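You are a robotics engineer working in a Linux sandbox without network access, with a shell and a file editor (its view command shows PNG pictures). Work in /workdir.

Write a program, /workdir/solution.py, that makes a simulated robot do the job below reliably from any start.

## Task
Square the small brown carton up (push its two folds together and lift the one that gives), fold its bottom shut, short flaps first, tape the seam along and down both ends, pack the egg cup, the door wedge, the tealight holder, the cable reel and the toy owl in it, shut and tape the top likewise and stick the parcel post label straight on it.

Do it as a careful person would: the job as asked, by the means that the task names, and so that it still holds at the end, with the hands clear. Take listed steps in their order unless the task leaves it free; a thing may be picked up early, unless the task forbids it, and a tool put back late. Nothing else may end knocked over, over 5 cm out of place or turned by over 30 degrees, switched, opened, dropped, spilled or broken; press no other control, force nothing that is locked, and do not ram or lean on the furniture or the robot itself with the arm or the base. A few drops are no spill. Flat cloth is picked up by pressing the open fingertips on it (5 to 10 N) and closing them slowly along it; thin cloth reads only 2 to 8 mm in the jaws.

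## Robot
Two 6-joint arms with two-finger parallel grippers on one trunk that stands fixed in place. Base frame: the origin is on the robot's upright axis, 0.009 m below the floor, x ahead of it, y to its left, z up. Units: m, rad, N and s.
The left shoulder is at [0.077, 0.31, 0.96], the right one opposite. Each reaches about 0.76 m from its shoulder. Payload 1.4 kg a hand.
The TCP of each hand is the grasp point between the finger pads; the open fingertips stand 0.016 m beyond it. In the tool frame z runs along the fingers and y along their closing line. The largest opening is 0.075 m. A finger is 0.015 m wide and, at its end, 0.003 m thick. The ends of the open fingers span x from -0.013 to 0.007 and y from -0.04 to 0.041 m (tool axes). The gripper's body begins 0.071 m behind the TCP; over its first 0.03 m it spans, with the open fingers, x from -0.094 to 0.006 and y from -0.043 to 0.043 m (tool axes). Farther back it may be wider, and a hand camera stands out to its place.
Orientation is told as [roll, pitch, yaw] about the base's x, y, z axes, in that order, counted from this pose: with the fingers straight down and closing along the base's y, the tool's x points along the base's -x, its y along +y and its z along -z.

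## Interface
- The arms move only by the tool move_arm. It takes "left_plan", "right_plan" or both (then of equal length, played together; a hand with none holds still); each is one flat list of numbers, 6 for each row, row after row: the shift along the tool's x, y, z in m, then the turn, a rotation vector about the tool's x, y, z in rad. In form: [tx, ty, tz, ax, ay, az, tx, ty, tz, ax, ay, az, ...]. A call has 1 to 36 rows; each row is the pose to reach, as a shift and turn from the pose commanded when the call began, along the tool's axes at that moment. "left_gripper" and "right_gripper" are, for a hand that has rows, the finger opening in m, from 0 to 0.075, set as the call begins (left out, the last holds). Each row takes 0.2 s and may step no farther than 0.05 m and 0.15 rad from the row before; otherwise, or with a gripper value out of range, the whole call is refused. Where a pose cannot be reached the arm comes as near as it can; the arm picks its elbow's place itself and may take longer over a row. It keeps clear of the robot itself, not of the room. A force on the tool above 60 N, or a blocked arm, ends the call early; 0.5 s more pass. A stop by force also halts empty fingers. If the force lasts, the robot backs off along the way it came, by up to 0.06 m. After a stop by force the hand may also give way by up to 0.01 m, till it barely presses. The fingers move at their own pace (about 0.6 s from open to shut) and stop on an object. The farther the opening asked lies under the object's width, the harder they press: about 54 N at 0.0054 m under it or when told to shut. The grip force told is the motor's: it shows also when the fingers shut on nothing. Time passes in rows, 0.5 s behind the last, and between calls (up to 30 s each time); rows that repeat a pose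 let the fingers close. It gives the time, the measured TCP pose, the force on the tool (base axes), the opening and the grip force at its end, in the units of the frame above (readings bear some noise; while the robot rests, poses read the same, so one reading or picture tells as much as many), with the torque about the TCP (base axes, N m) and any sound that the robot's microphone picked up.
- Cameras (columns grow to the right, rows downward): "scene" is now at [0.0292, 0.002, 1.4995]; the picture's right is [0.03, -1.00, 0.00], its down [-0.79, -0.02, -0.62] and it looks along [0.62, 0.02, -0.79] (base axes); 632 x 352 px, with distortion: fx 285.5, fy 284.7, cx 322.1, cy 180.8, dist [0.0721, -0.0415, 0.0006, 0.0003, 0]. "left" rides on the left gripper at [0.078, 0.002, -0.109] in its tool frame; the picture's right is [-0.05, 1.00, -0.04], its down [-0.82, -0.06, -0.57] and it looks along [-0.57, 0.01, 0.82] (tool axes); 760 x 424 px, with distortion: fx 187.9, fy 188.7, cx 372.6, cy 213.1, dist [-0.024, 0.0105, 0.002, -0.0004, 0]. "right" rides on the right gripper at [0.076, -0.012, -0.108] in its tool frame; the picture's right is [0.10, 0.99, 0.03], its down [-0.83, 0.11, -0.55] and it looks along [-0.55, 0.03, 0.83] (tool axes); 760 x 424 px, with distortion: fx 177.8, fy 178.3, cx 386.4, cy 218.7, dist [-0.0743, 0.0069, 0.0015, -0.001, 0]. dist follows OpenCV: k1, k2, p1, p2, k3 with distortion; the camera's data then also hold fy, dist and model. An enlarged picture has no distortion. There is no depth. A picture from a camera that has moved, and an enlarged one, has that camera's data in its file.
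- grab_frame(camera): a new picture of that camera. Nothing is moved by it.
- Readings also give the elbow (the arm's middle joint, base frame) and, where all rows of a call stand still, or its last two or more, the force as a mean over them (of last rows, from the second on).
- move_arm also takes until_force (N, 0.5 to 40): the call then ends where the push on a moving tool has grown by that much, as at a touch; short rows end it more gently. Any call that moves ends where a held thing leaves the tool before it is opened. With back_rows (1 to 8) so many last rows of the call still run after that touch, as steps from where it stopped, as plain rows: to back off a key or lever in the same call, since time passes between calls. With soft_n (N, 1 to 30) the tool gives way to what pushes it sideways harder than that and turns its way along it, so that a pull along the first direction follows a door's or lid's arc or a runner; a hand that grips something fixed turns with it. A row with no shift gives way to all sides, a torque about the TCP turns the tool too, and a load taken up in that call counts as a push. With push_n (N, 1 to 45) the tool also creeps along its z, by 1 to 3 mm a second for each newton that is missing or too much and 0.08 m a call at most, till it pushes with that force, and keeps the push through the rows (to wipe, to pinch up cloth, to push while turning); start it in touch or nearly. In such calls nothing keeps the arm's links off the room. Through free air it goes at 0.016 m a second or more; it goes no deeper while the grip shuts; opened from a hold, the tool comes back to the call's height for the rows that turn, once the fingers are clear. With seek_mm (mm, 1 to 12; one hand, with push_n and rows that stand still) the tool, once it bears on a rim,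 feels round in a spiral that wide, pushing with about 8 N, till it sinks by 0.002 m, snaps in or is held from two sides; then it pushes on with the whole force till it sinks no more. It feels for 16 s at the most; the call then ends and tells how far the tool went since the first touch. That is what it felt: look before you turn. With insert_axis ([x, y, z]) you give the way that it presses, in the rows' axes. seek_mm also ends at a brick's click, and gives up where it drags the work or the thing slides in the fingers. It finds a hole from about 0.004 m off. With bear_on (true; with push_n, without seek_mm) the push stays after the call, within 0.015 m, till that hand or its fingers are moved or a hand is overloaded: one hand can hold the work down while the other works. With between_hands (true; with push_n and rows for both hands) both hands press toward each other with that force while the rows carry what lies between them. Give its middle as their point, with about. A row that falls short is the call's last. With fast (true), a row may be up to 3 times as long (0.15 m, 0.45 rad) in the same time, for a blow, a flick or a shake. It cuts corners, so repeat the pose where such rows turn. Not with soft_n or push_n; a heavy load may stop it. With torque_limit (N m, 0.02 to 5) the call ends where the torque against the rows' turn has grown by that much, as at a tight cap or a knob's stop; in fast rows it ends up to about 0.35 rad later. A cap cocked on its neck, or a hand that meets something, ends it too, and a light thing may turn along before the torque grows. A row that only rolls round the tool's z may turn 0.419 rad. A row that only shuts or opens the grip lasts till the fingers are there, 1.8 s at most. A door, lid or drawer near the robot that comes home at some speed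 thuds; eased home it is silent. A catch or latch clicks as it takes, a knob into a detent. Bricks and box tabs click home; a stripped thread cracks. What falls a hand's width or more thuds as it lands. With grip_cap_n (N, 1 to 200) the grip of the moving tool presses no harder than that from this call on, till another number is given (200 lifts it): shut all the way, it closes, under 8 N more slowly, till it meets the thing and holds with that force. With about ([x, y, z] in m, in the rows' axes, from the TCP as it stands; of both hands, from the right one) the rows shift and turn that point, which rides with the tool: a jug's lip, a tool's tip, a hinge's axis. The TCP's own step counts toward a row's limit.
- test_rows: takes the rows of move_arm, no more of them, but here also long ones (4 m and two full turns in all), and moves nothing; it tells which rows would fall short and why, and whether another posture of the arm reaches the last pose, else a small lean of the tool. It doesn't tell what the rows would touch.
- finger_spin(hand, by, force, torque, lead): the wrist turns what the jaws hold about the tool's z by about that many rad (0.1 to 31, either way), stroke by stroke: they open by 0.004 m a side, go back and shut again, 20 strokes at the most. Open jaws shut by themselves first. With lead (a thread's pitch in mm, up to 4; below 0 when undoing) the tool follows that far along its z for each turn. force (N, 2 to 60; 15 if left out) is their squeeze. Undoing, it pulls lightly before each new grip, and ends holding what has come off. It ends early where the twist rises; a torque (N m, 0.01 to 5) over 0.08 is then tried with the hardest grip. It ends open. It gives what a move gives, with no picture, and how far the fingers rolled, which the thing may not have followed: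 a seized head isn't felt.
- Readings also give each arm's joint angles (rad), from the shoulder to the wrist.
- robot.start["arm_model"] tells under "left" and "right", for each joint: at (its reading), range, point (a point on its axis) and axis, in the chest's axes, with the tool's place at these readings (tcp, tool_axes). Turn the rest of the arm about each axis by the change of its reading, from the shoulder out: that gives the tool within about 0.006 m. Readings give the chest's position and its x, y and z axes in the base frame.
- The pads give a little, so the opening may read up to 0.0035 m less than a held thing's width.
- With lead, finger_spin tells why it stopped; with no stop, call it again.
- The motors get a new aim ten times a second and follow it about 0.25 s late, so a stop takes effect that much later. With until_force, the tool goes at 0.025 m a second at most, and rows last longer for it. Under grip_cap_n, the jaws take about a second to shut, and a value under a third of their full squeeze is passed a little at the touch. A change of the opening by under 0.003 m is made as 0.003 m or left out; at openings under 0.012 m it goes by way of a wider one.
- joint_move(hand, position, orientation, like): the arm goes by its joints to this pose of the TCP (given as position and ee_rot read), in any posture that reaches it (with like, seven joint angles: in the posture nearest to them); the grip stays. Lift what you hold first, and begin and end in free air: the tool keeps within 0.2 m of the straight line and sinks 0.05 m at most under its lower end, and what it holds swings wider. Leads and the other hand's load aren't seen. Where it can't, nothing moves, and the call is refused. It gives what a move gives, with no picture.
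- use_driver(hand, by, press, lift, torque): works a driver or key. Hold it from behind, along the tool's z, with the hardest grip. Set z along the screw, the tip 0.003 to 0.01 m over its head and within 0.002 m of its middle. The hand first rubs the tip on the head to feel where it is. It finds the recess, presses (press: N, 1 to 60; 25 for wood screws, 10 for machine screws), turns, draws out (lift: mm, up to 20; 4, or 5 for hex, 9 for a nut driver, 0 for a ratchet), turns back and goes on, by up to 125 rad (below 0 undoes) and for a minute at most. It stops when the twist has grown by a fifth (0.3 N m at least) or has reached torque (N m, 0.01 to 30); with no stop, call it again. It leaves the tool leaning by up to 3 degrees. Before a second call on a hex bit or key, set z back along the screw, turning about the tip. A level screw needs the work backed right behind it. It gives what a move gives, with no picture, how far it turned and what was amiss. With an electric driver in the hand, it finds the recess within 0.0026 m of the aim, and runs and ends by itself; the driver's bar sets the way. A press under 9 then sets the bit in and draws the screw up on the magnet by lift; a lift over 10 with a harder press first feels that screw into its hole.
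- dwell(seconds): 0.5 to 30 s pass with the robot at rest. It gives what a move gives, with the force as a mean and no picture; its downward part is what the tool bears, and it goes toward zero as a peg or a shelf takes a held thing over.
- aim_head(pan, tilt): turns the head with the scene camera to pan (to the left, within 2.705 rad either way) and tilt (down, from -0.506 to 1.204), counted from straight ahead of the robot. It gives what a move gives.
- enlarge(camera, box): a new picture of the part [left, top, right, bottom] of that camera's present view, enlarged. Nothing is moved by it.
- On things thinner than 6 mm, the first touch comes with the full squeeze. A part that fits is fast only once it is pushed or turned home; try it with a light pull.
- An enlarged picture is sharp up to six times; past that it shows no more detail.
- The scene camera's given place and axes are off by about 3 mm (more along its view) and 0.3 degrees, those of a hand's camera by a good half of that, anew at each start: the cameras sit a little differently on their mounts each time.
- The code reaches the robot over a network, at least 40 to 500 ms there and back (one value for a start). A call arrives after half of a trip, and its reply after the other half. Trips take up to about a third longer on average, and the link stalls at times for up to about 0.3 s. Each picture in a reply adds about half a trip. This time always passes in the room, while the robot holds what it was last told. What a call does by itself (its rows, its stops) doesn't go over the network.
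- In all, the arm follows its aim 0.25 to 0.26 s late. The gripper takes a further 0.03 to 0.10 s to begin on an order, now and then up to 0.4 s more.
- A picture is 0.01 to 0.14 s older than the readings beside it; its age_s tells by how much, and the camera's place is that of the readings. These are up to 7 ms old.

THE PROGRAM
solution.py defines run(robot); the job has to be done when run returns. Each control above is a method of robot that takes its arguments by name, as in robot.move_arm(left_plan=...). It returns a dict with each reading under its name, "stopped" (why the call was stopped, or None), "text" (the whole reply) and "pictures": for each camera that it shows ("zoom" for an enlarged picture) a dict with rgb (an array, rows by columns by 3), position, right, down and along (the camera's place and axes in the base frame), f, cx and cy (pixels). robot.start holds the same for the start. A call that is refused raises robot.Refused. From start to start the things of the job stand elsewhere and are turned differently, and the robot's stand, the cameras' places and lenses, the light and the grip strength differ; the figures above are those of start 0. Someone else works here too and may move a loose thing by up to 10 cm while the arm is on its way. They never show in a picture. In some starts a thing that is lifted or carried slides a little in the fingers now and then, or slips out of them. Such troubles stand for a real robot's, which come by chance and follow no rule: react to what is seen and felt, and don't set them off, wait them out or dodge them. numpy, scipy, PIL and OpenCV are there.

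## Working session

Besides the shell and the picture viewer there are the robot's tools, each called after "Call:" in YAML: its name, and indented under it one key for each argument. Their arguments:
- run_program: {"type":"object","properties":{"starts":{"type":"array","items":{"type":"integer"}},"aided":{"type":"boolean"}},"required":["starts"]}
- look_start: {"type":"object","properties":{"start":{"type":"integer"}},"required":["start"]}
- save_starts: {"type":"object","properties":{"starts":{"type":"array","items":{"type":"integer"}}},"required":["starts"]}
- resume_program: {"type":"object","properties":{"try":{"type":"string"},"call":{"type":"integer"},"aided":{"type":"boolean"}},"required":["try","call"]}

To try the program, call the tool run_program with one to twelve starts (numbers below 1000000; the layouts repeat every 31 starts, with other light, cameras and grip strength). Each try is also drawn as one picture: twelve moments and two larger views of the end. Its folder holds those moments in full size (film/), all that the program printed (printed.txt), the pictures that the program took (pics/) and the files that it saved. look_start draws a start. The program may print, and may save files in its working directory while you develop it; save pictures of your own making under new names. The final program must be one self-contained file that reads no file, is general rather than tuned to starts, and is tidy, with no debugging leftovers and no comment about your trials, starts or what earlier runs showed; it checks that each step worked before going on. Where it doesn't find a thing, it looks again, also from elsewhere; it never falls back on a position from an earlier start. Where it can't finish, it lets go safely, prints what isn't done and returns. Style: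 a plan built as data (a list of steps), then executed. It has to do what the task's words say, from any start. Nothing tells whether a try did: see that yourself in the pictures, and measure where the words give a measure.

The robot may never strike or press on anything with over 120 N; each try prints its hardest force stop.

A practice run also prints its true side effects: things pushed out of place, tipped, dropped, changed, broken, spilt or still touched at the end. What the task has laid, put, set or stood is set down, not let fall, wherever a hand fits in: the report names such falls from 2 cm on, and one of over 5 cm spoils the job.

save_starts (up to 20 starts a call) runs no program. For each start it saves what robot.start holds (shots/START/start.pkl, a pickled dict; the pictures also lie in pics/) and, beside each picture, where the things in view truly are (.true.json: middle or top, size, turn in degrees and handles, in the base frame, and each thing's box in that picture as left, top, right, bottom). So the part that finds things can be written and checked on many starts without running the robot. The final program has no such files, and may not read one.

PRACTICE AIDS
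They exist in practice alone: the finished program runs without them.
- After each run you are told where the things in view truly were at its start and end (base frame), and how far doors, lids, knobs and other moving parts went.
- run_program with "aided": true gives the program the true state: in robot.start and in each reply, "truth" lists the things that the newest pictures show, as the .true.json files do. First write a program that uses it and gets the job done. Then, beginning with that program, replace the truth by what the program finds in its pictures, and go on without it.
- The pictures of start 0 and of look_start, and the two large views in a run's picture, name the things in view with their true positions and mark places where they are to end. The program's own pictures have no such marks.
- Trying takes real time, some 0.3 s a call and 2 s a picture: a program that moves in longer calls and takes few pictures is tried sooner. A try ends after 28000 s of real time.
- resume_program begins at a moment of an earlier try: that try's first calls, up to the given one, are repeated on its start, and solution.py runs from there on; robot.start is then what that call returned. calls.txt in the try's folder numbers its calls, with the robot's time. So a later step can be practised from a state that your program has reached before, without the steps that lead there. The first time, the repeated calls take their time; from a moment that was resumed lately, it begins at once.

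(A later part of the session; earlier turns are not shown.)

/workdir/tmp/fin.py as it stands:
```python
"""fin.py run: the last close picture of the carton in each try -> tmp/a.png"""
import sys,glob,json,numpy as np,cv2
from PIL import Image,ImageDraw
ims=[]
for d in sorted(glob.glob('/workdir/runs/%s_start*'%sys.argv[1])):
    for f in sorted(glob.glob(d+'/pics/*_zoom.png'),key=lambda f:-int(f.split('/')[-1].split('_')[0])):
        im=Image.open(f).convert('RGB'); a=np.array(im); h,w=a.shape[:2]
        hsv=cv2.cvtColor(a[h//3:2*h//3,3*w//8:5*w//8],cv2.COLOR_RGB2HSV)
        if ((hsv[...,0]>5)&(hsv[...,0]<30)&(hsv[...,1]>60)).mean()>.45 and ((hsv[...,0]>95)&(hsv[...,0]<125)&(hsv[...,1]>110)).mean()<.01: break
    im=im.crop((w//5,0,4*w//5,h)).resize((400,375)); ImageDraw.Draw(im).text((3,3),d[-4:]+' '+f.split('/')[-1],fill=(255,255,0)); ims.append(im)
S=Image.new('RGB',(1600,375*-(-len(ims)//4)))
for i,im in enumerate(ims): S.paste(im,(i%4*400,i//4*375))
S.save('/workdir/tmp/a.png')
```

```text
truly, parts that move: small brown carton back bottom flap turns from 90 (shut) to 0 (open) degrees: 0 at the start, -17 to 90.3 on the way, 90 at the end; small brown carton front bottom flap turns from 90 (shut) to 0 (open) degrees: 0 at the start, -1.3 to 90.3 on the way, 90 at the end; small brown carton left bottom flap turns from 90 (shut) to 0 (open) degrees: 0 at the start, -0.5 to 143.4 on the way, 89.7 at the end; small brown carton back wall turns from 90 (shut) to 0 (open) degrees: 178 at the start, 45 to 178 on the way, 89.6 at the end; small brown carton left wall turns from 90 (shut) to 0 (open) degrees: 2 at the start, 2 to 135 on the way, 90.4 at the end; small brown carton right bottom flap turns from 90 (shut) to 0 (open) degrees: -0 at the start, -0 to 146.1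 on the way, 89.7 at the end; small brown carton left top flap turns from 90 (shut) to 0 (open) degrees: 0 at the start, -2 to 138.6 on the way, 90 at the end; small brown carton front top flap turns from 90 (shut) to 0 (open) degrees: 0 at the start, -2.3 to 90.3 on the way, 90.2 at the end
The parcel is packed, taped and labelled.

start 1105: the program ran to its end; ended at 2399 s after 789 calls; force stops 0; side effects: none; picture: runs/076_start1105/film.png
truly, at the start (base frame, m): small brown carton middle [0.351, -0.098, 0.746], turned -98.0 degrees; egg cup middle [0.352, 0.22, 0.771], turned 21.0 degrees; small brown carton inside top [0.306, -0.092, 0.823], turned -98.0 degrees; door wedge middle [0.406, 0.274, 0.764], turned -23.0 degrees; tealight holder middle [0.427, 0.113, 0.764], turned -125.0 degrees; cable reel middle [0.438, 0.178, 0.762], turned -116.0 degrees; toy owl middle [0.334, 0.115, 0.769], turned 112.0 degrees; parcel post label middle [0.641, -0.017, 0.82], turned -82.0 degrees; small brown carton left bottom flap middle [0.271, -0.051, 0.753], turned to 0.0 degrees (shut 90.0, open 0.0); small brown carton front bottom flap middle [0.263, -0.086, 0.746], turned to 0.0 degrees (shut 90.0, open 0.0); small brown carton left wall middle [0.355, -0.063, 0.753], turned to 2.0 degrees (shut 90.0, open 0.0); order tray middle [0.386, 0.199, 0.752], turned 176.0 degrees; small brown carton back bottom flap middle [0.242, -0.234, 0.755], turned to 0.0 degrees (shut 90.0, open 0.0); small brown carton left top flap middle [0.439, -0.074, 0.753], turned to 0.0 degrees (shut 90.0, open 0.0); small brown carton back wall middle [0.331, -0.246, 0.755], turned to 178.0 degrees (shut 90.0, open 0.0); small brown carton front top flap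 middle [0.439, -0.109, 0.746], turned to 0.0 degrees (shut 90.0, open 0.0)
truly, at the end (base frame, m): small brown carton middle [0.472, -0.191, 0.797], turned -91.0 degrees; small brown carton inside top [0.395, -0.189, 0.752], turned -91.0 degrees; parcel post label middle [0.364, -0.19, 0.85], turned -179.0 degrees; blue tape gun middle [0.423, -0.531, 0.773], turned -53.0 degrees; small brown carton right wall middle [0.393, -0.301, 0.797], turned to 90.5 degrees (shut 90.0, open 0.0); small brown carton right top flap middle [0.394, -0.262, 0.844], turned to 90.0 degrees (shut 90.0, open 0.0)
truly, parts that move: small brown carton left bottom flap turns from 90 (shut) to 0 (open) degrees: 0 at the start, -0.4 to 154 on the way, 89.7 at the end; small brown carton front bottom flap turns from 90 (shut) to 0 (open) degrees: 0 at the start, -1.5 to 90.4 on the way, 90 at the end; small brown carton left wall turns from 90 (shut) to 0 (open) degrees: 2 at the start, 2 to 135 on the way, 90.5 at the end; small brown carton back bottom flap turns from 90 (shut) to 0 (open) degrees: 0 at the start, -15.9 to 90.5 on the way, 90 at the end; small brown carton left top flap turns from 90 (shut) to 0 (open) degrees: 0 at the start, -1.5 to 146.9 on the way, 90 at the end; small brown carton back wall turns from 90 (shut) to 0 (open) degrees: 178 at the start, 45 to 178 on the way, 89.5 at the end; small brown carton front top flap turns from 90 (shut) to 0 (open) degrees: 0 at the start, -1.4 to 90.3 on the way, 90 at the end; small brown carton back top flap turns from 90 (shut) to 0 (open) degrees: 0 at the start, -11 to 90.4 on the way, 90.3 at the end
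The parcel is packed, taped and labelled.

start 1106: the program ran to its end; ended at 2595 s after 810 calls; force stops 0; side effects: none; picture: runs/076_start1106/film.png
truly, at the start (base frame, m): small brown carton middle [0.453, -0.149, 0.74], turned -75.0 degrees; egg cup middle [0.44, 0.137, 0.762], turned 93.0 degrees; small brown carton inside top [0.41, -0.16, 0.817], turned -75.0 degrees; door wedge middle [0.516, 0.278, 0.757], turned 157.0 degrees; tealight holder middle [0.46, 0.215, 0.759], turned 141.0 degrees; cable reel middle [0.521, 0.176, 0.755], turned 17.0 degrees; toy owl middle [0.537, 0.116, 0.763], turned -142.0 degrees; parcel post label middle [0.699, 0.04, 0.813], turned -90.0 degrees; small brown carton left bottom flap middle [0.362, -0.137, 0.746], turned to 0.0 degrees (shut 90.0, open 0.0); small brown carton front bottom flap middle [0.367, -0.172, 0.74], turned to 0.0 degrees (shut 90.0, open 0.0); small brown carton left wall middle [0.444, -0.115, 0.746], turned to 2.0 degrees (shut 90.0, open 0.0); small brown carton back bottom flap middle [0.406, -0.317, 0.749], turned to 0.0 degrees (shut 90.0, open 0.0); small brown carton back wall middle [0.492, -0.294, 0.749], turned to 178.0 degrees (shut 90.0, open 0.0); small brown carton left top flap middle [0.526, -0.093, 0.746], turned to 0.0 degrees (shut 90.0, open 0.0); small brown carton front top flap middle [0.539, -0.126, 0.74], turned to 0.0 degrees (shut 90.0, open 0.0); small brown carton back top flap middle [0.578, -0.27, 0.749], turned to 0.0 degrees (shut 90.0, open 0.0)
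truly, at the end (base frame, m): small brown carton middle [0.477, -0.194, 0.791], turned -91.0 degrees; small brown carton inside top [0.4, -0.193, 0.746], turned -91.0 degrees; toy owl middle [0.365, -0.239, 0.766], turned 125.0 degrees; parcel post label middle [0.365, -0.186, 0.844], turned -1.0 degrees; small brown carton right wall middle [0.399, -0.304, 0.791], turned to 90.4 degrees (shut 90.0, open 0.0); small brown carton right top flap middle [0.4, -0.266, 0.837], turned to 90.0 degrees (shut 90.0, open 0.0)
truly, parts that move: small brown carton left bottom flap turns from 90 (shut) to 0 (open) degrees: 0 at the start, -0.1 to 150.2 on the way, 89.7 at the end; small brown carton front bottom flap turns from 90 (shut) to 0 (open) degrees: 0 at the start, -1.7 to 90.7 on the way, 90 at the end; small brown carton left wall turns from 90 (shut) to 0 (open) degrees: 2 at the start, 2 to 135 on the way, 90.5 at the end; small brown carton back bottom flap turns from 90 (shut) to 0 (open) degrees: 0 at the start, -13.3 to 90.8 on the way, 90 at the end; small brown carton back wall turns from 90 (shut) to 0 (open) degrees: 178 at the start, 45 to 178 on the way, 89.6 at the end; small brown carton left top flap turns from 90 (shut) to 0 (open) degrees: 0 at the start, -1.4 to 143.3 on the way, 90 at the end; small brown carton front top flap turns from 90 (shut) to 0 (open) degrees: 0 at the start, -1.4 to 90.4 on the way, 90.1 at the end; small brown carton back top flap turns from 90 (shut) to 0 (open) degrees: 0 at the start, -13.8 to 90.4 on the way, 90.3 at the end
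The parcel is packed, taped and labelled.

start 1112: the program ran to its end; ended at 2693 s after 815 calls; force stops 0; side effects: none; picture: runs/076_start1112/film.png
truly, at the start (base frame, m): small brown carton middle [0.435, -0.118, 0.738], turned -90.0 degrees; egg cup middle [0.447, 0.188, 0.76], turned 20.0 degrees; small brown carton inside top [0.391, -0.118, 0.814], turned -90.0 degrees; door wedge middle [0.608, 0.197, 0.756], turned 66.0 degrees; tealight holder middle [0.543, 0.119, 0.755], turned 110.0 degrees; cable reel middle [0.543, 0.202, 0.752], turned 62.0 degrees; toy owl middle [0.461, 0.125, 0.76], turned -75.0 degrees; parcel post label middle [0.652, -0.018, 0.811], turned -83.0 degrees; small brown carton back bottom flap middle [0.345, -0.268, 0.747], turned to 0.0 degrees (shut 90.0, open 0.0); small brown carton back wall middle [0.434, -0.268, 0.747], turned to 178.0 degrees (shut 90.0, open 0.0); blue tape gun middle [0.534, -0.486, 0.765], turned 44.0 degrees; small brown carton back top flap middle [0.523, -0.269, 0.747], turned to 0.0 degrees (shut 90.0, open 0.0); small brown carton front bottom flap middle [0.347, -0.118, 0.738], turned to 0.0 degrees (shut 90.0, open 0.0)
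truly, at the end (base frame, m): small brown carton middle [0.485, -0.199, 0.788], turned -89.0 degrees; small brown carton inside top [0.409, -0.2, 0.744], turned -89.0 degrees; toy owl middle [0.377, -0.239, 0.763], turned -76.0 degrees; parcel post label middle [0.44, -0.192, 0.841], turned 1.0 degrees; small brown carton right top flap middle [0.411, -0.272, 0.835], turned to 90.0 degrees (shut 90.0, open 0.0); small brown carton right wall middle [0.41, -0.311, 0.788], turned to 91.2 degrees (shut 90.0, open 0.0); small brown carton back wall middle [0.332, -0.198, 0.788], turned to 88.8 degrees (shut 90.0, open 0.0); small brown carton back top flap middle [0.37, -0.198, 0.839], turned to 90.2 degrees (shut 90.0, open 0.0)
truly, parts that move: small brown carton back bottom flap turns from 90 (shut) to 0 (open) degrees: 0 at the start, -16.9 to 90.3 on the way, 90 at the end; small brown carton back wall turns from 90 (shut) to 0 (open) degrees: 178 at the start, 45 to 178 on the way, 88.8 at the end; small brown carton back top flap turns from 90 (shut) to 0 (open) degrees: 0 at the start, -21.6 to 90.4 on the way, 90.2 at the end; small brown carton front bottom flap turns from 90 (shut) to 0 (open) degrees: 0 at the start, -0.8 to 90.3 on the way, 90 at the end; small brown carton left top flap turns from 90 (shut) to 0 (open) degrees: 0 at the start, -0.5 to 138.7 on the way, 90 at the end; small brown carton front top flap turns from 90 (shut) to 0 (open) degrees: 0 at the start, -1.1 to 90.3 on the way, 90.3 at the end; small brown carton left wall turns from 90 (shut) to 0 (open) degrees: 2 at the start, 2 to 135 on the way, 91.2 at the end; small brown carton left bottom flap turns from 90 (shut) to 0 (open) degrees: 0 at the start, -0.2 to 147.7 on the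 way, 89.7 at the end
The parcel is packed, taped and labelled.

start 1113: the program ran to its end; ended at 2443 s after 798 calls; force stops 0; side effects: none; picture: runs/076_start1113/film.png
truly, at the start (base frame, m): small brown carton middle [0.423, -0.161, 0.751], turned -94.0 degrees; egg cup middle [0.494, 0.279, 0.774], turned -18.0 degrees; small brown carton inside top [0.379, -0.158, 0.827], turned -94.0 degrees; door wedge middle [0.466, 0.145, 0.769], turned 161.0 degrees; tealight holder middle [0.457, 0.222, 0.769], turned 97.0 degrees; cable reel middle [0.551, 0.193, 0.766], turned -161.0 degrees; toy owl middle [0.55, 0.287, 0.773], turned 104.0 degrees; parcel post label middle [0.65, -0.051, 0.824], turned -89.0 degrees; small brown carton left bottom flap middle [0.341, -0.12, 0.757], turned to 0.0 degrees (shut 90.0, open 0.0); small brown carton front bottom flap middle [0.335, -0.155, 0.751], turned to 0.0 degrees (shut 90.0, open 0.0); small brown carton left wall middle [0.426, -0.126, 0.757], turned to 2.0 degrees (shut 90.0, open 0.0); small brown carton back bottom flap middle [0.324, -0.305, 0.76], turned to 0.0 degrees (shut 90.0, open 0.0); small brown carton back wall middle [0.412, -0.311, 0.76], turned to 178.0 degrees (shut 90.0, open 0.0); small brown carton left top flap middle [0.51, -0.132, 0.757], turned to 0.0 degrees (shut 90.0, open 0.0); small brown carton front top flap middle [0.512, -0.168, 0.751], turned to 0.0 degrees (shut 90.0, open 0.0); small brown carton back top flap middle [0.501, -0.317, 0.76], turned to 0.0 degrees (shut 90.0, open 0.0)
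truly, at the end (base frame, m): small brown carton middle [0.476, -0.195, 0.801], turned -94.0 degrees; parcel post label middle [0.365, -0.19, 0.855], turned 176.0 degrees; small brown carton right wall middle [0.391, -0.3, 0.801], turned to 90.1 degrees (shut 90.0, open 0.0); small brown carton right top flap middle [0.394, -0.262, 0.848], turned to 90.0 degrees (shut 90.0, open 0.0); small brown carton back wall middle [0.323, -0.183, 0.801], turned to 89.9 degrees (shut 90.0, open 0.0); small brown carton back top flap middle [0.361, -0.186, 0.852], turned to 90.3 degrees (shut 90.0, open 0.0)
truly, parts that move: small brown carton left bottom flap turns from 90 (shut) to 0 (open) degrees: 0 at the start, -0.7 to 162.9 on the way, 89.7 at the end; small brown carton front bottom flap turns from 90 (shut) to 0 (open) degrees: 0 at the start, -2 to 90.4 on the way, 90 at the end; small brown carton left wall turns from 90 (shut) to 0 (open) degrees: 2 at the start, 2 to 135 on the way, 90.1 at the end; small brown carton back bottom flap turns from 90 (shut) to 0 (open) degrees: 0 at the start, -16 to 90.6 on the way, 90 at the end; small brown carton back wall turns from 90 (shut) to 0 (open) degrees: 178 at the start, 45 to 178 on the way, 89.9 at the end; small brown carton left top flap turns from 90 (shut) to 0 (open) degrees: 0 at the start, -1.5 to 139.4 on the way, 90 at the end; small brown carton front top flap turns from 90 (shut) to 0 (open) degrees: 0 at the start, -1.1 to 90.3 on the way, 90 at the end; small brown carton back top flap turns from 90 (shut) to 0 (open) degrees: 0 at the start, -16.8 to 90.4 on the way, 90.3 at the end
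The parcel is packed, taped and labelled.

start 1115: the program ran to its end; ended at 2559 s after 834 calls; force stops 0; side effects: none; picture: runs/076_start1115/film.png
truly, at the start (base frame, m): small brown carton middle [0.461, -0.049, 0.742], turned -92.0 degrees; egg cup middle [0.553, 0.235, 0.765], turned 95.0 degrees; small brown carton inside top [0.416, -0.047, 0.818], turned -92.0 degrees; door wedge middle [0.646, 0.318, 0.761], turned 136.0 degrees; tealight holder middle [0.558, 0.304, 0.76], turned 80.0 degrees; cable reel middle [0.612, 0.268, 0.756], turned -44.0 degrees; toy owl middle [0.495, 0.26, 0.763], turned -51.0 degrees; parcel post label middle [0.695, 0.044, 0.815], turned -86.0 degrees; small brown carton front bottom flap middle [0.372, -0.046, 0.742], turned to 0.0 degrees (shut 90.0, open 0.0); small brown carton left bottom flap middle [0.377, -0.011, 0.748], turned to 0.0 degrees (shut 90.0, open 0.0); small brown carton back bottom flap middle [0.366, -0.195, 0.751], turned to 0.0 degrees (shut 90.0, open 0.0); small brown carton left wall middle [0.462, -0.014, 0.748], turned to 2.0 degrees (shut 90.0, open 0.0); small brown carton back wall middle [0.455, -0.199, 0.751], turned to 178.0 degrees (shut 90.0, open 0.0); small brown carton left top flap middle [0.547, -0.017, 0.748], turned to 0.0 degrees (shut 90.0, open 0.0); small brown carton front top flap middle [0.549, -0.052, 0.742], turned to 0.0 degrees (shut 90.0, open 0.0); small brown carton back top flap middle [0.544, -0.202, 0.751], turned to 0.0 degrees (shut 90.0, open 0.0)
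truly, at the end (base frame, m): small brown carton middle [0.515, -0.195, 0.792], turned -88.0 degrees; toy owl middle [0.409, -0.244, 0.767], turned -138.0 degrees; parcel post label middle [0.403, -0.195, 0.845], turned 2.0 degrees
truly, parts that move: small brown carton front bottom flap turns from 90 (shut) to 0 (open) degrees: 0 at the start, -2.4 to 90.4 on the way, 90 at the end; small brown carton left bottom flap turns from 90 (shut) to 0 (open) degrees: 0 at the start, -0.6 to 144.9 on the way, 89.7 at the end; small brown carton back bottom flap turns from 90 (shut) to 0 (open) degrees: 0 at the start, -15.9 to 90.5 on the way, 90 at the end; small brown carton left wall turns from 90 (shut) to 0 (open) degrees: 2 at the start, 2 to 135 on the way, 89.6 at the end; small brown carton back wall turns from 90 (shut) to 0 (open) degrees: 178 at the start, 45 to 178 on the way, 90.4 at the end; small brown carton left top flap turns from 90 (shut) to 0 (open) degrees: 0 at the start, 0 to 145.9 on the way, 90 at the end; small brown carton front top flap turns from 90 (shut) to 0 (open) degrees: 0 at the start, -1.2 to 90.5 on the way, 89.9 at the end; small brown carton back top flap turns from 90 (shut) to 0 (open) degrees: 0 at the start, -15.8 to 90.5 on the way, 90.3 at the end
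fold the long top flaps: the long flaps have sprung back
The parcel is packed, taped and labelled.
```

```bash
cd /workdir && python3 tmp/fin.py 076 && cat src/label.py && cat runs/076_start1098/printed.txt | tail -30
```

```text
from pack import *  # LOCAL

# ---------------------------------------------------------------- the label

LABEL_BITE = 0.014


def label_grip(label, side, slant, pitch, slope=0):
    """The hand on the label's end, which it bends up by pitch, while the label rises by slope from its other end."""
    point = label.at(LABEL_LENGTH / 2, 0, 0) - (LABEL_LENGTH - LABEL_BITE) * leaning(label.R[:, 0], (90 - slope) * DEG)
    R = label.R @ rot(LEFT, pitch * DEG) @ rot(UP, slant * DEG)
    return fingertips(point, R[:, 0], side * R[:, 1])


def label_place(lid, end, flap):
    return lid * Pose([0, 0.033 * flap, 0], rot(UP, end * DEG))


def plan_label(bench, label, turns):
    """The hand, grip, place and turn of the carton that suit both taking the label and laying it."""
    rig, lid, plans = bench.rig, bench.carton.lid(), []
    for hand, side, slant in itertools.product(HANDS, (1, -1), (0, -20, 20, -40, 40)):
        def taking(pitch):
            pose = label_grip(label, side, slant, pitch)
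            return [pose.moved(-0.035 * label.R[:, 0]), pose, label_grip(label, side, slant, pitch, 50).moved(0.04 * UP)]

        def laying(pitch, end, flap, turn):
            place = label_place(lid.turned(UP, turn * DEG), end, flap)
            pose = label_grip(place, side, slant, pitch, 5)
            return [label_grip(place, side, slant, pitch, pitch + 15).moved(0.03 * UP), pose, pose.back(0.04)]

        take, first = choose(rig, hand, {(pitch,): pitch / 100 for pitch in (4, 12, 20, 28, 36)}, taking, 0.036,
                             [rig.obstacles['feeder']] * 3, ('feeder', 'arm'))
        options = {(pitch, end, flap, turn): pitch / 100 + (flap > 0) / 10 + (turn != 0) * 5
                   for pitch, end, flap, turn in itertools.product((22, 32, 42), (0, 180), (-1, 1), turns)
                   if rig.arm[hand].side * heading(bearing(lid.R[:, 0]) + (turn + end) * DEG)[1] > -0.2}
        lay, second = choose(rig, hand, options, laying, 0.015, None, ('carton', 'arm'))
        plans.append((first + second + abs(slant) / 150, hand, (side, slant), take[0], lay))
    log('label plan', min(plans))  # DEV
    return min(plans)[1:]


def set_for_label(bench):
    """Leaves the hand room before the feeder, and turns the carton so that the label can be laid on it."""
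    front = Box(bench.find_label() * Pose([-0.09, 0, -FEEDER_HEIGHT / 2]), (0.035, 0.05, FEEDER_HEIGHT / 2))
    spot = bench.free_spot(bench.spot, 0.168, 0.095, ['carton'], reserved=[front])
    set_carton(bench, spot, bearing(bench.carton.pose.R[:, 0]))
    turn = plan_label(bench, bench.label, range(-90, 90, 15))[-1][-1]
    set_carton(bench, spot, bearing(bench.carton.pose.R[:, 0]) + turn * DEG, 0.03)
    bench.rig.park()
    bench.find_carton()


def peel_label(bench, hand, *grip):
    rig, label = bench.rig, bench.label
    rig.travel(hand, label_grip(label, *grip).moved(0.03 * (UP - label.R[:, 0])), 0.036)
    require(norm((bench.see_label() or label).p - label.p) < 0.015, 'the label has been moved')
    label = label.moved(see_label_shift(rig.look(hand), bench.level, label)) * Pose(0.002 * bench.attempt * AHEAD)
    pose = label_grip(label, *grip)
    for gap in (0.03, 0.014):
        rig.move({hand: pose.moved(-gap * label.R[:, 0])}, step=0.01, rest=1)
    rig.move({hand: pose.moved(rig.lag(hand) + rig.random.normal(0, rig.whim / 120, 3))}, step=0.01, rest=1)
    rig.grip(hand, 0, 6, grip_cap_n=30)
    rig.move({hand: [label_grip(label, *grip, slope) for slope in (15, 30, 50)]}, step=0.006)
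    rig.move({hand: rig.aim[hand].moved(0.04 * UP)}, step=0.006, rest=1)
    bench.load[hand] = 'label'
    rig.held[hand] = np.c_[rig.aim[hand].local([label.at(u, v, 0.097 - u) for u in (0.045, 0.015) for v in (-0.02, 0.02)]), [0.025] * 4]


def dabs(aims):
    """Presses on one spot after another; wiping would drag the carton along."""
    return [row for aim in aims for row in (eased(aim, 0.012), eased(aim), aim, aim, aim, eased(aim), eased(aim, 0.012))]


def lay_label(bench, hand, grip, pitch, end, flap):
    """Lays the label on, free end first; the other hand presses it down and pins it while the fingers draw out."""
    rig, presser, place = bench.rig, OTHER[hand], label_place(bench.carton.lid(), end, flap)
    rig.travel(hand, label_grip(place, *grip, pitch, pitch + 15).moved(0.03 * UP))
    seen = bench.see_label()
    if seen and norm(seen.p - bench.label.p) < 0.05:
        bench.load[hand] = rig.held[hand] = None
        raise Failed('the label has stayed on its feeder')
    bench.confirm_carton()
    rig.true_up(hand)
    rig.held[hand] = None
    rig.move({hand: [label_grip(place, *grip, pitch, slope) for slope in np.linspace(pitch + 15, 4, 5)]}, step=0.006, rest=1)
    spots = [Touch(place.at(u, 0, 0), -8 * UP) for u in np.linspace(0.05, -0.05, 8)]
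    aims = steer(rig, {presser: spots[:5]}, [bench.carton.panels()] * 5)[presser]
    bring(rig, {presser: eased(aims[0], 0.025)})
    rig.move({presser: dabs(aims)[:-2] + [Aim(aims[-1], -20 * UP)]}, step=0.008, rest=1)
    rig.grip(hand, 0.012)
    bench.load[hand] = None
    rig.move({hand: rig.aim[hand].back(0.05)}, step=0.004, rest=1)
    rig.park(hand)
    rest = [Aim(aims[-1].moved(spot.point - spots[4].point), spot.force) for spot in spots[4:]]
    rig.move({presser: dabs(rest)[4:] + [eased(rest[-1], 0.04)]}, step=0.008)
    rig.park()


def label_on_lid(bench):
    lid = bench.find_carton().lid()
    label = see_label(bench.view_of(lid.p, 0.25), bench.level, lid.p[2], lid.R[:, 0])
    return lid.inv() * label if label and norm(label.p - lid.p) < 0.09 else None


def stick_label(bench):
    if not (bench.attempt and 'label' not in bench.load.values() and label_on_lid(bench)):
        if 'label' not in bench.load.values():
            set_for_label(bench)
            hand, grip, pitch, lay = plan_label(bench, bench.find_label(), [0])
            bench.label_plan = hand, grip, *lay[:3]
            peel_label(bench, hand, *grip, pitch)
        lay_label(bench, *bench.label_plan)
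    label = label_on_lid(bench)
    log('label on lid', label)  # DEV
    require(label and abs(bearing(label.R[:, 0])) < 10 * DEG, 'the label does not lie straight on the carton')
stick the label on: the label does not lie straight on the carton
stick the label on: the label does not lie straight on the carton
stick the label on: the label does not lie straight on the carton
stick the label on: the label does not lie straight on the carton
stick the label on: the label does not lie straight on the carton
stick the label on: the label does not lie straight on the carton
stick the label on: the label does not lie straight on the carton
stick the label on: the label has been moved
stick the label on: the label does not lie straight on the carton
stick the label on: the label does not lie straight on the carton
Not done: stick the label on; put the tape gun back.
```

View /workdir/tmp/a.png

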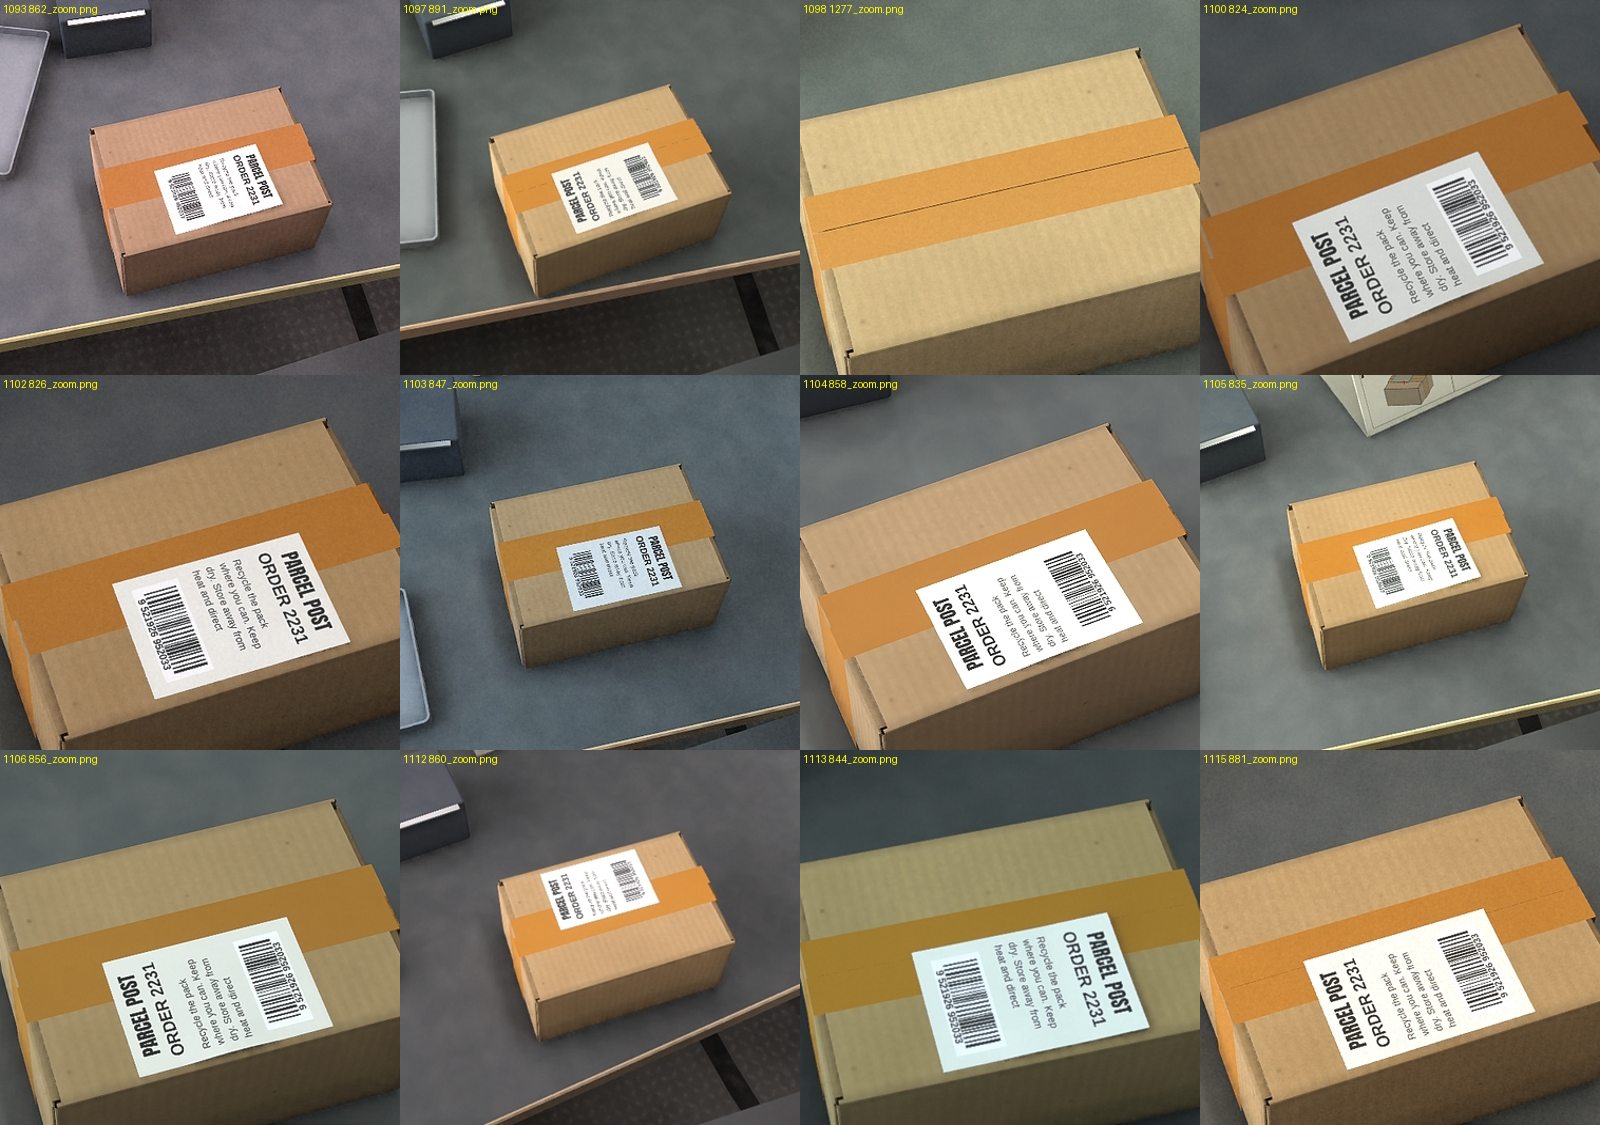

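```bash
cd /workdir && cat tmp/u.py; ls runs/076_start1098/pics | grep png | awk -F_ '$1>=700' | sort -n | tr '\n' ' '; echo; sed -n '735,830p' runs/076_start1098/calls.txt | cut -c1-150
```

```text
"""u.py cols width run pic-numbers... (unaided runs' pics) -> tmp/a.png"""
import sys,glob
from PIL import Image,ImageDraw
c,w=int(sys.argv[1]),int(sys.argv[2]); ims=[]
for a in sys.argv[3:]:
    if 's' in a: run=a.replace('s','_start'); continue
    lo,hi=(a.split('-')*2)[:2]
    for n in range(int(lo),int(hi)+1):
        for f in sorted(glob.glob('/workdir/runs/%s/pics/%03d_*.png'%(run,n))):
            im=Image.open(f).convert('RGB').resize((w,w*9//16)); ImageDraw.Draw(im).text((3,3),run[9:]+' '+f.split('/')[-1][:-4],fill=(255,255,0)); ims.append(im)
S=Image.new('RGB',(c*w,-(-len(ims)//c)*(w*9//16)))
for i,im in enumerate(ims): S.paste(im,(i%c*w,i//c*(w*9//16)))
S.save('/workdir/tmp/a.png')
709_zoom.png 710_zoom.png 711_zoom.png 713_right.png 722_right.png 723_zoom.png 724_zoom.png 726_zoom.png 730_zoom.png 732_zoom.png 744_zoom.png 746_right.png 749_zoom.png 752_zoom.png 756_zoom.png 760_zoom.png 763_zoom.png 767_zoom.png 770_zoom.png 774_zoom.png 778_zoom.png 781_zoom.png 785_zoom.png 788_zoom.png 789_zoom.png 792_right.png 801_right.png 802_zoom.png 803_zoom.png 805_zoom.png 809_zoom.png 811_zoom.png 823_zoom.png 825_right.png 827_zoom.png 828_zoom.png 829_zoom.png 831_left.png 834_left.png 837_zoom.png 838_zoom.png 839_zoom.png 840_zoom.png 842_left.png 845_zoom.png 846_left.png 854_zoom.png 855_zoom.png 869_zoom.png 870_zoom.png 874_zoom.png 875_zoom.png 876_zoom.png 877_zoom.png 878_zoom.png 879_zoom.png 881_left.png 884_left.png 886_zoom.png 887_zoom.png 888_zoom.png 889_zoom.png 892_left.png 895_zoom.png 896_left.png 904_zoom.png 905_zoom.png 919_zoom.png 920_zoom.png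 924_zoom.png 925_zoom.png 926_zoom.png 927_zoom.png 928_zoom.png 929_zoom.png 930_zoom.png 931_zoom.png 933_left.png 936_zoom.png 937_left.png 946_zoom.png 947_zoom.png 961_zoom.png 962_zoom.png 966_zoom.png 967_zoom.png 968_zoom.png 969_zoom.png 970_zoom.png 971_zoom.png 973_left.png 976_left.png 978_zoom.png 979_zoom.png 980_zoom.png 981_zoom.png 983_left.png 986_zoom.png 987_left.png 995_zoom.png 996_zoom.png 1011_zoom.png 1012_zoom.png 1016_zoom.png 1017_zoom.png 1018_zoom.png 1019_zoom.png 1020_zoom.png 1021_zoom.png 1023_left.png 1025_zoom.png 1026_zoom.png 1027_zoom.png 1028_zoom.png 1030_left.png 1033_zoom.png 1034_left.png 1042_zoom.png 1043_zoom.png 1058_zoom.png 1059_zoom.png 1063_zoom.png 1064_zoom.png 1065_zoom.png 1066_zoom.png 1067_zoom.png 1068_zoom.png 1070_left.png 1073_left.png 1075_zoom.png 1076_zoom.png 1077_zoom.png 1078_zoom.png 1080_left.png 1083_zoom.png 1084_left.png 1092_zoom.png 1093_zoom.png 1108_zoom.png 1109_zoom.png 1113_zoom.png 1114_zoom.png 1115_zoom.png 1116_zoom.png 1117_zoom.png 1118_zoom.png 1120_left.png 1122_zoom.png 1123_zoom.png 1124_zoom.png 1125_zoom.png 1127_left.png 1130_left.png 1133_zoom.png 1134_left.png 1142_zoom.png 1143_zoom.png 1157_zoom.png 1158_zoom.png 1162_zoom.png 1163_zoom.png 1164_zoom.png 1165_zoom.png 1166_zoom.png 1167_zoom.png 1169_left.png 1172_left.png 1175_zoom.png 1176_zoom.png 1177_zoom.png 1178_zoom.png 1180_left.png 1183_left.png 1186_zoom.png 1191_zoom.png 1192_zoom.png 1193_zoom.png 1194_zoom.png 1195_zoom.png 1196_zoom.png 1197_zoom.png 1198_zoom.png 1200_left.png 1203_left.png 1207_zoom.png 1208_left.png 1216_zoom.png 1217_zoom.png 1231_zoom.png 1232_zoom.png 1236_zoom.png 1237_zoom.png 1238_zoom.png 1239_zoom.png 1240_zoom.png 1241_zoom.png 1242_zoom.png 1243_zoom.png 1246_left.png 1249_left.png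 1252_zoom.png 1253_left.png 1261_zoom.png 1262_zoom.png 1276_zoom.png 1277_zoom.png 
735 2309.3 s move_arm
736 2314.7 s move_arm
737 2314.9 s grab_frame
738 2315.2 s enlarge
739 2315.9 s enlarge
740 2320.6 s move_arm
741 2320.8 s enlarge
742 2323.6 s move_arm
743 2325.5 s move_arm
744 2330.5 s move_arm
745 2330.7 s enlarge
746 2334.0 s move_arm
747 2334.2 s enlarge
748 2338.9 s move_arm
749 2343.9 s move_arm
750 2347.8 s move_arm
751 2352.0 s move_arm
752 2354.3 s move_arm
753 2356.7 s move_arm
754 2358.1 s move_arm
755 2359.8 s move_arm
756 2361.7 s move_arm
757 2368.3 s move_arm
758 2376.0 s move_arm
759 2376.2 s enlarge
760 2382.5 s move_arm
761 2382.8 s grab_frame
762 2388.6 s move_arm
763 2388.8 s enlarge
764 2389.2 s enlarge
765 2389.6 s enlarge
766 2394.2 s move_arm
767 2394.4 s grab_frame
768 2398.5 s move_arm
769 2405.0 s move_arm
770 2405.2 s grab_frame
771 2411.3 s move_arm
772 2411.9 s enlarge
773 2412.4 s enlarge
774 2412.7 s enlarge
775 2413.1 s enlarge
776 2417.2 s move_arm
777 2417.5 s grab_frame
778 2421.2 s move_arm
779 2427.6 s move_arm
780 2427.9 s enlarge
781 2428.2 s grab_frame
782 2429.9 s move_arm
783 2431.2 s move_arm
784 2432.6 s move_arm
785 2435.7 s move_arm
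786 2439.6 s move_arm
787 2442.0 s move_arm
788 2447.2 s move_arm
789 2447.4 s enlarge
790 2447.8 s enlarge
791 2449.2 s move_arm
792 2453.5 s move_arm
793 2458.1 s move_arm
794 2466.0 s move_arm
795 2474.0 s move_arm
796 2476.3 s move_arm
797 2478.1 s move_arm
798 2481.6 s move_arm
799 2489.8 s move_arm
800 2493.5 s move_arm
801 2501.4 s move_arm
802 2507.5 s move_arm
803 2512.3 s move_arm
804 2512.5 s enlarge
805 2513.0 s enlarge
806 2514.0 s move_arm
807 2514.9 s joint_move
808 2515.9 s joint_move
809 2516.1 s enlarge
810 2516.5 s enlarge
811 2517.0 s enlarge
812 2517.3 s enlarge
813 2517.7 s enlarge
814 2518.1 s enlarge
815 2522.7 s move_arm
816 2522.9 s grab_frame
817 2527.0 s move_arm
818 2531.7 s move_arm
819 2531.9 s grab_frame
820 2536.2 s move_arm
821 2536.8 s enlarge
822 2537.3 s enlarge
823 2537.6 s enlarge
824 2538.0 s enlarge
825 2542.2 s move_arm
826 2542.4 s grab_frame
827 2546.1 s move_arm
828 2553.9 s move_arm
829 2554.2 s enlarge
830 2554.5 s grab_frame
```

```bash
cd /workdir && python3 tmp/u.py 4 480 076s1098 825-870 895-905
```

```text
(no output)
```

View /workdir/tmp/a.png

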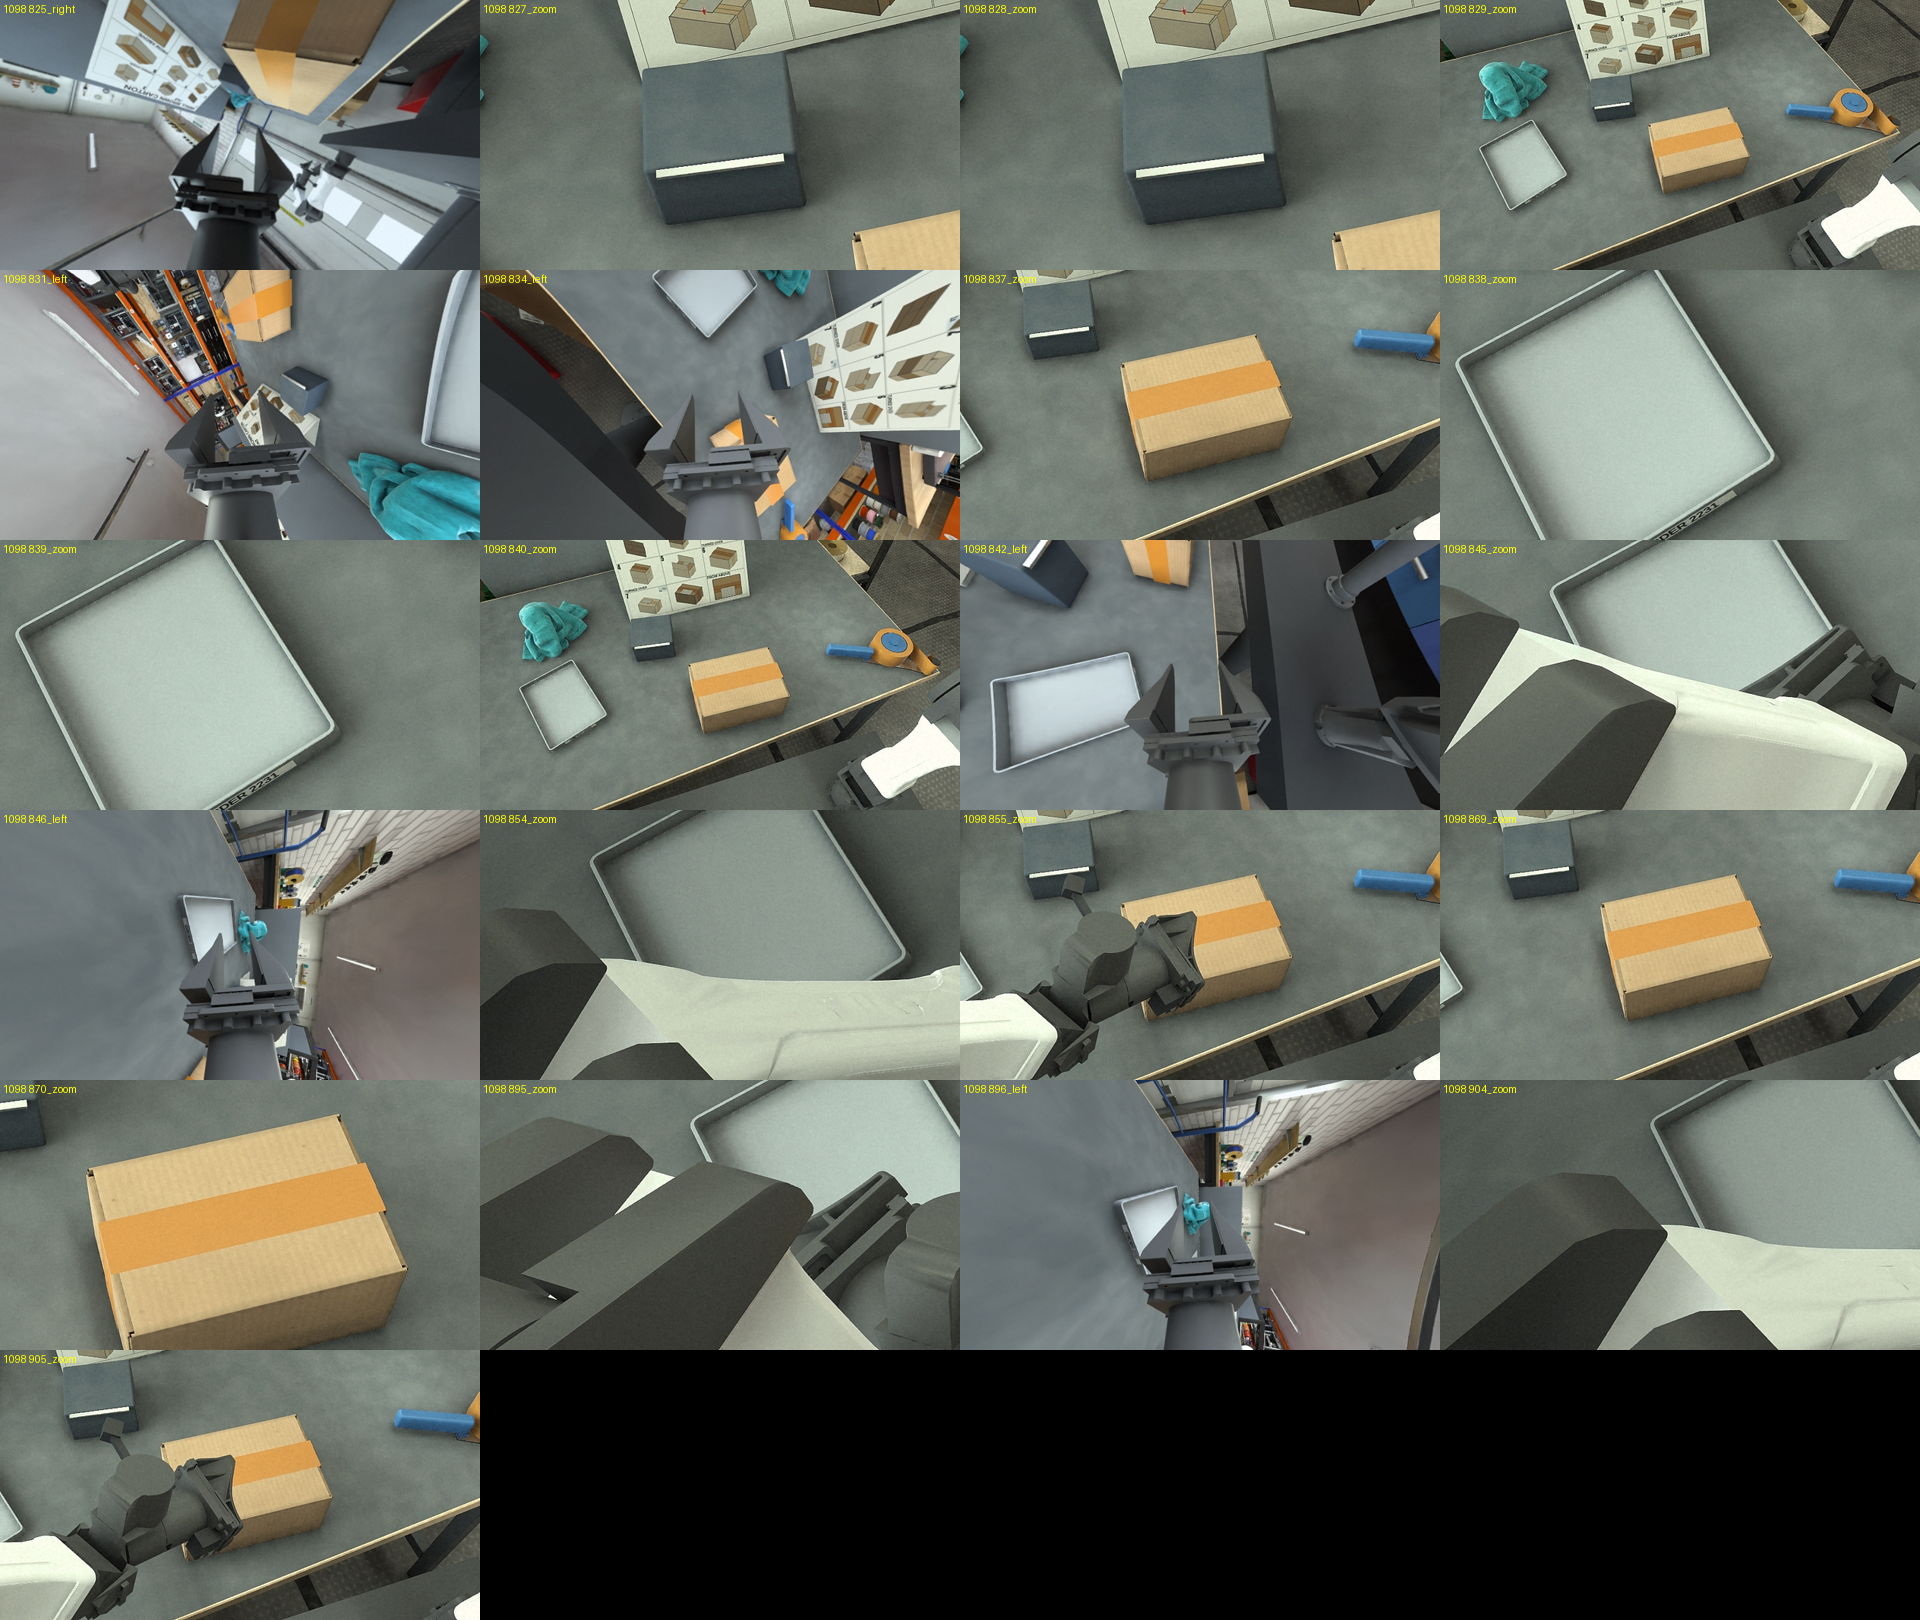

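```bash
cd /workdir && ls runs/076_start1098/ runs/076_start1098/film && python3 tmp/u.py 5 380 076s1098 700-826
```

```text
runs/076_start1098/:
calls.txt
film
film.png
pics
printed.txt
solution.py

runs/076_start1098/film:
00_0s.png
01_44s.png
02_129s.png
03_231s.png
04_463s.png
05_923s.png
06_1146s.png
07_1572s.png
08_1953s.png
09_2411s.png
10_3294s.png
11_3580s.png
```

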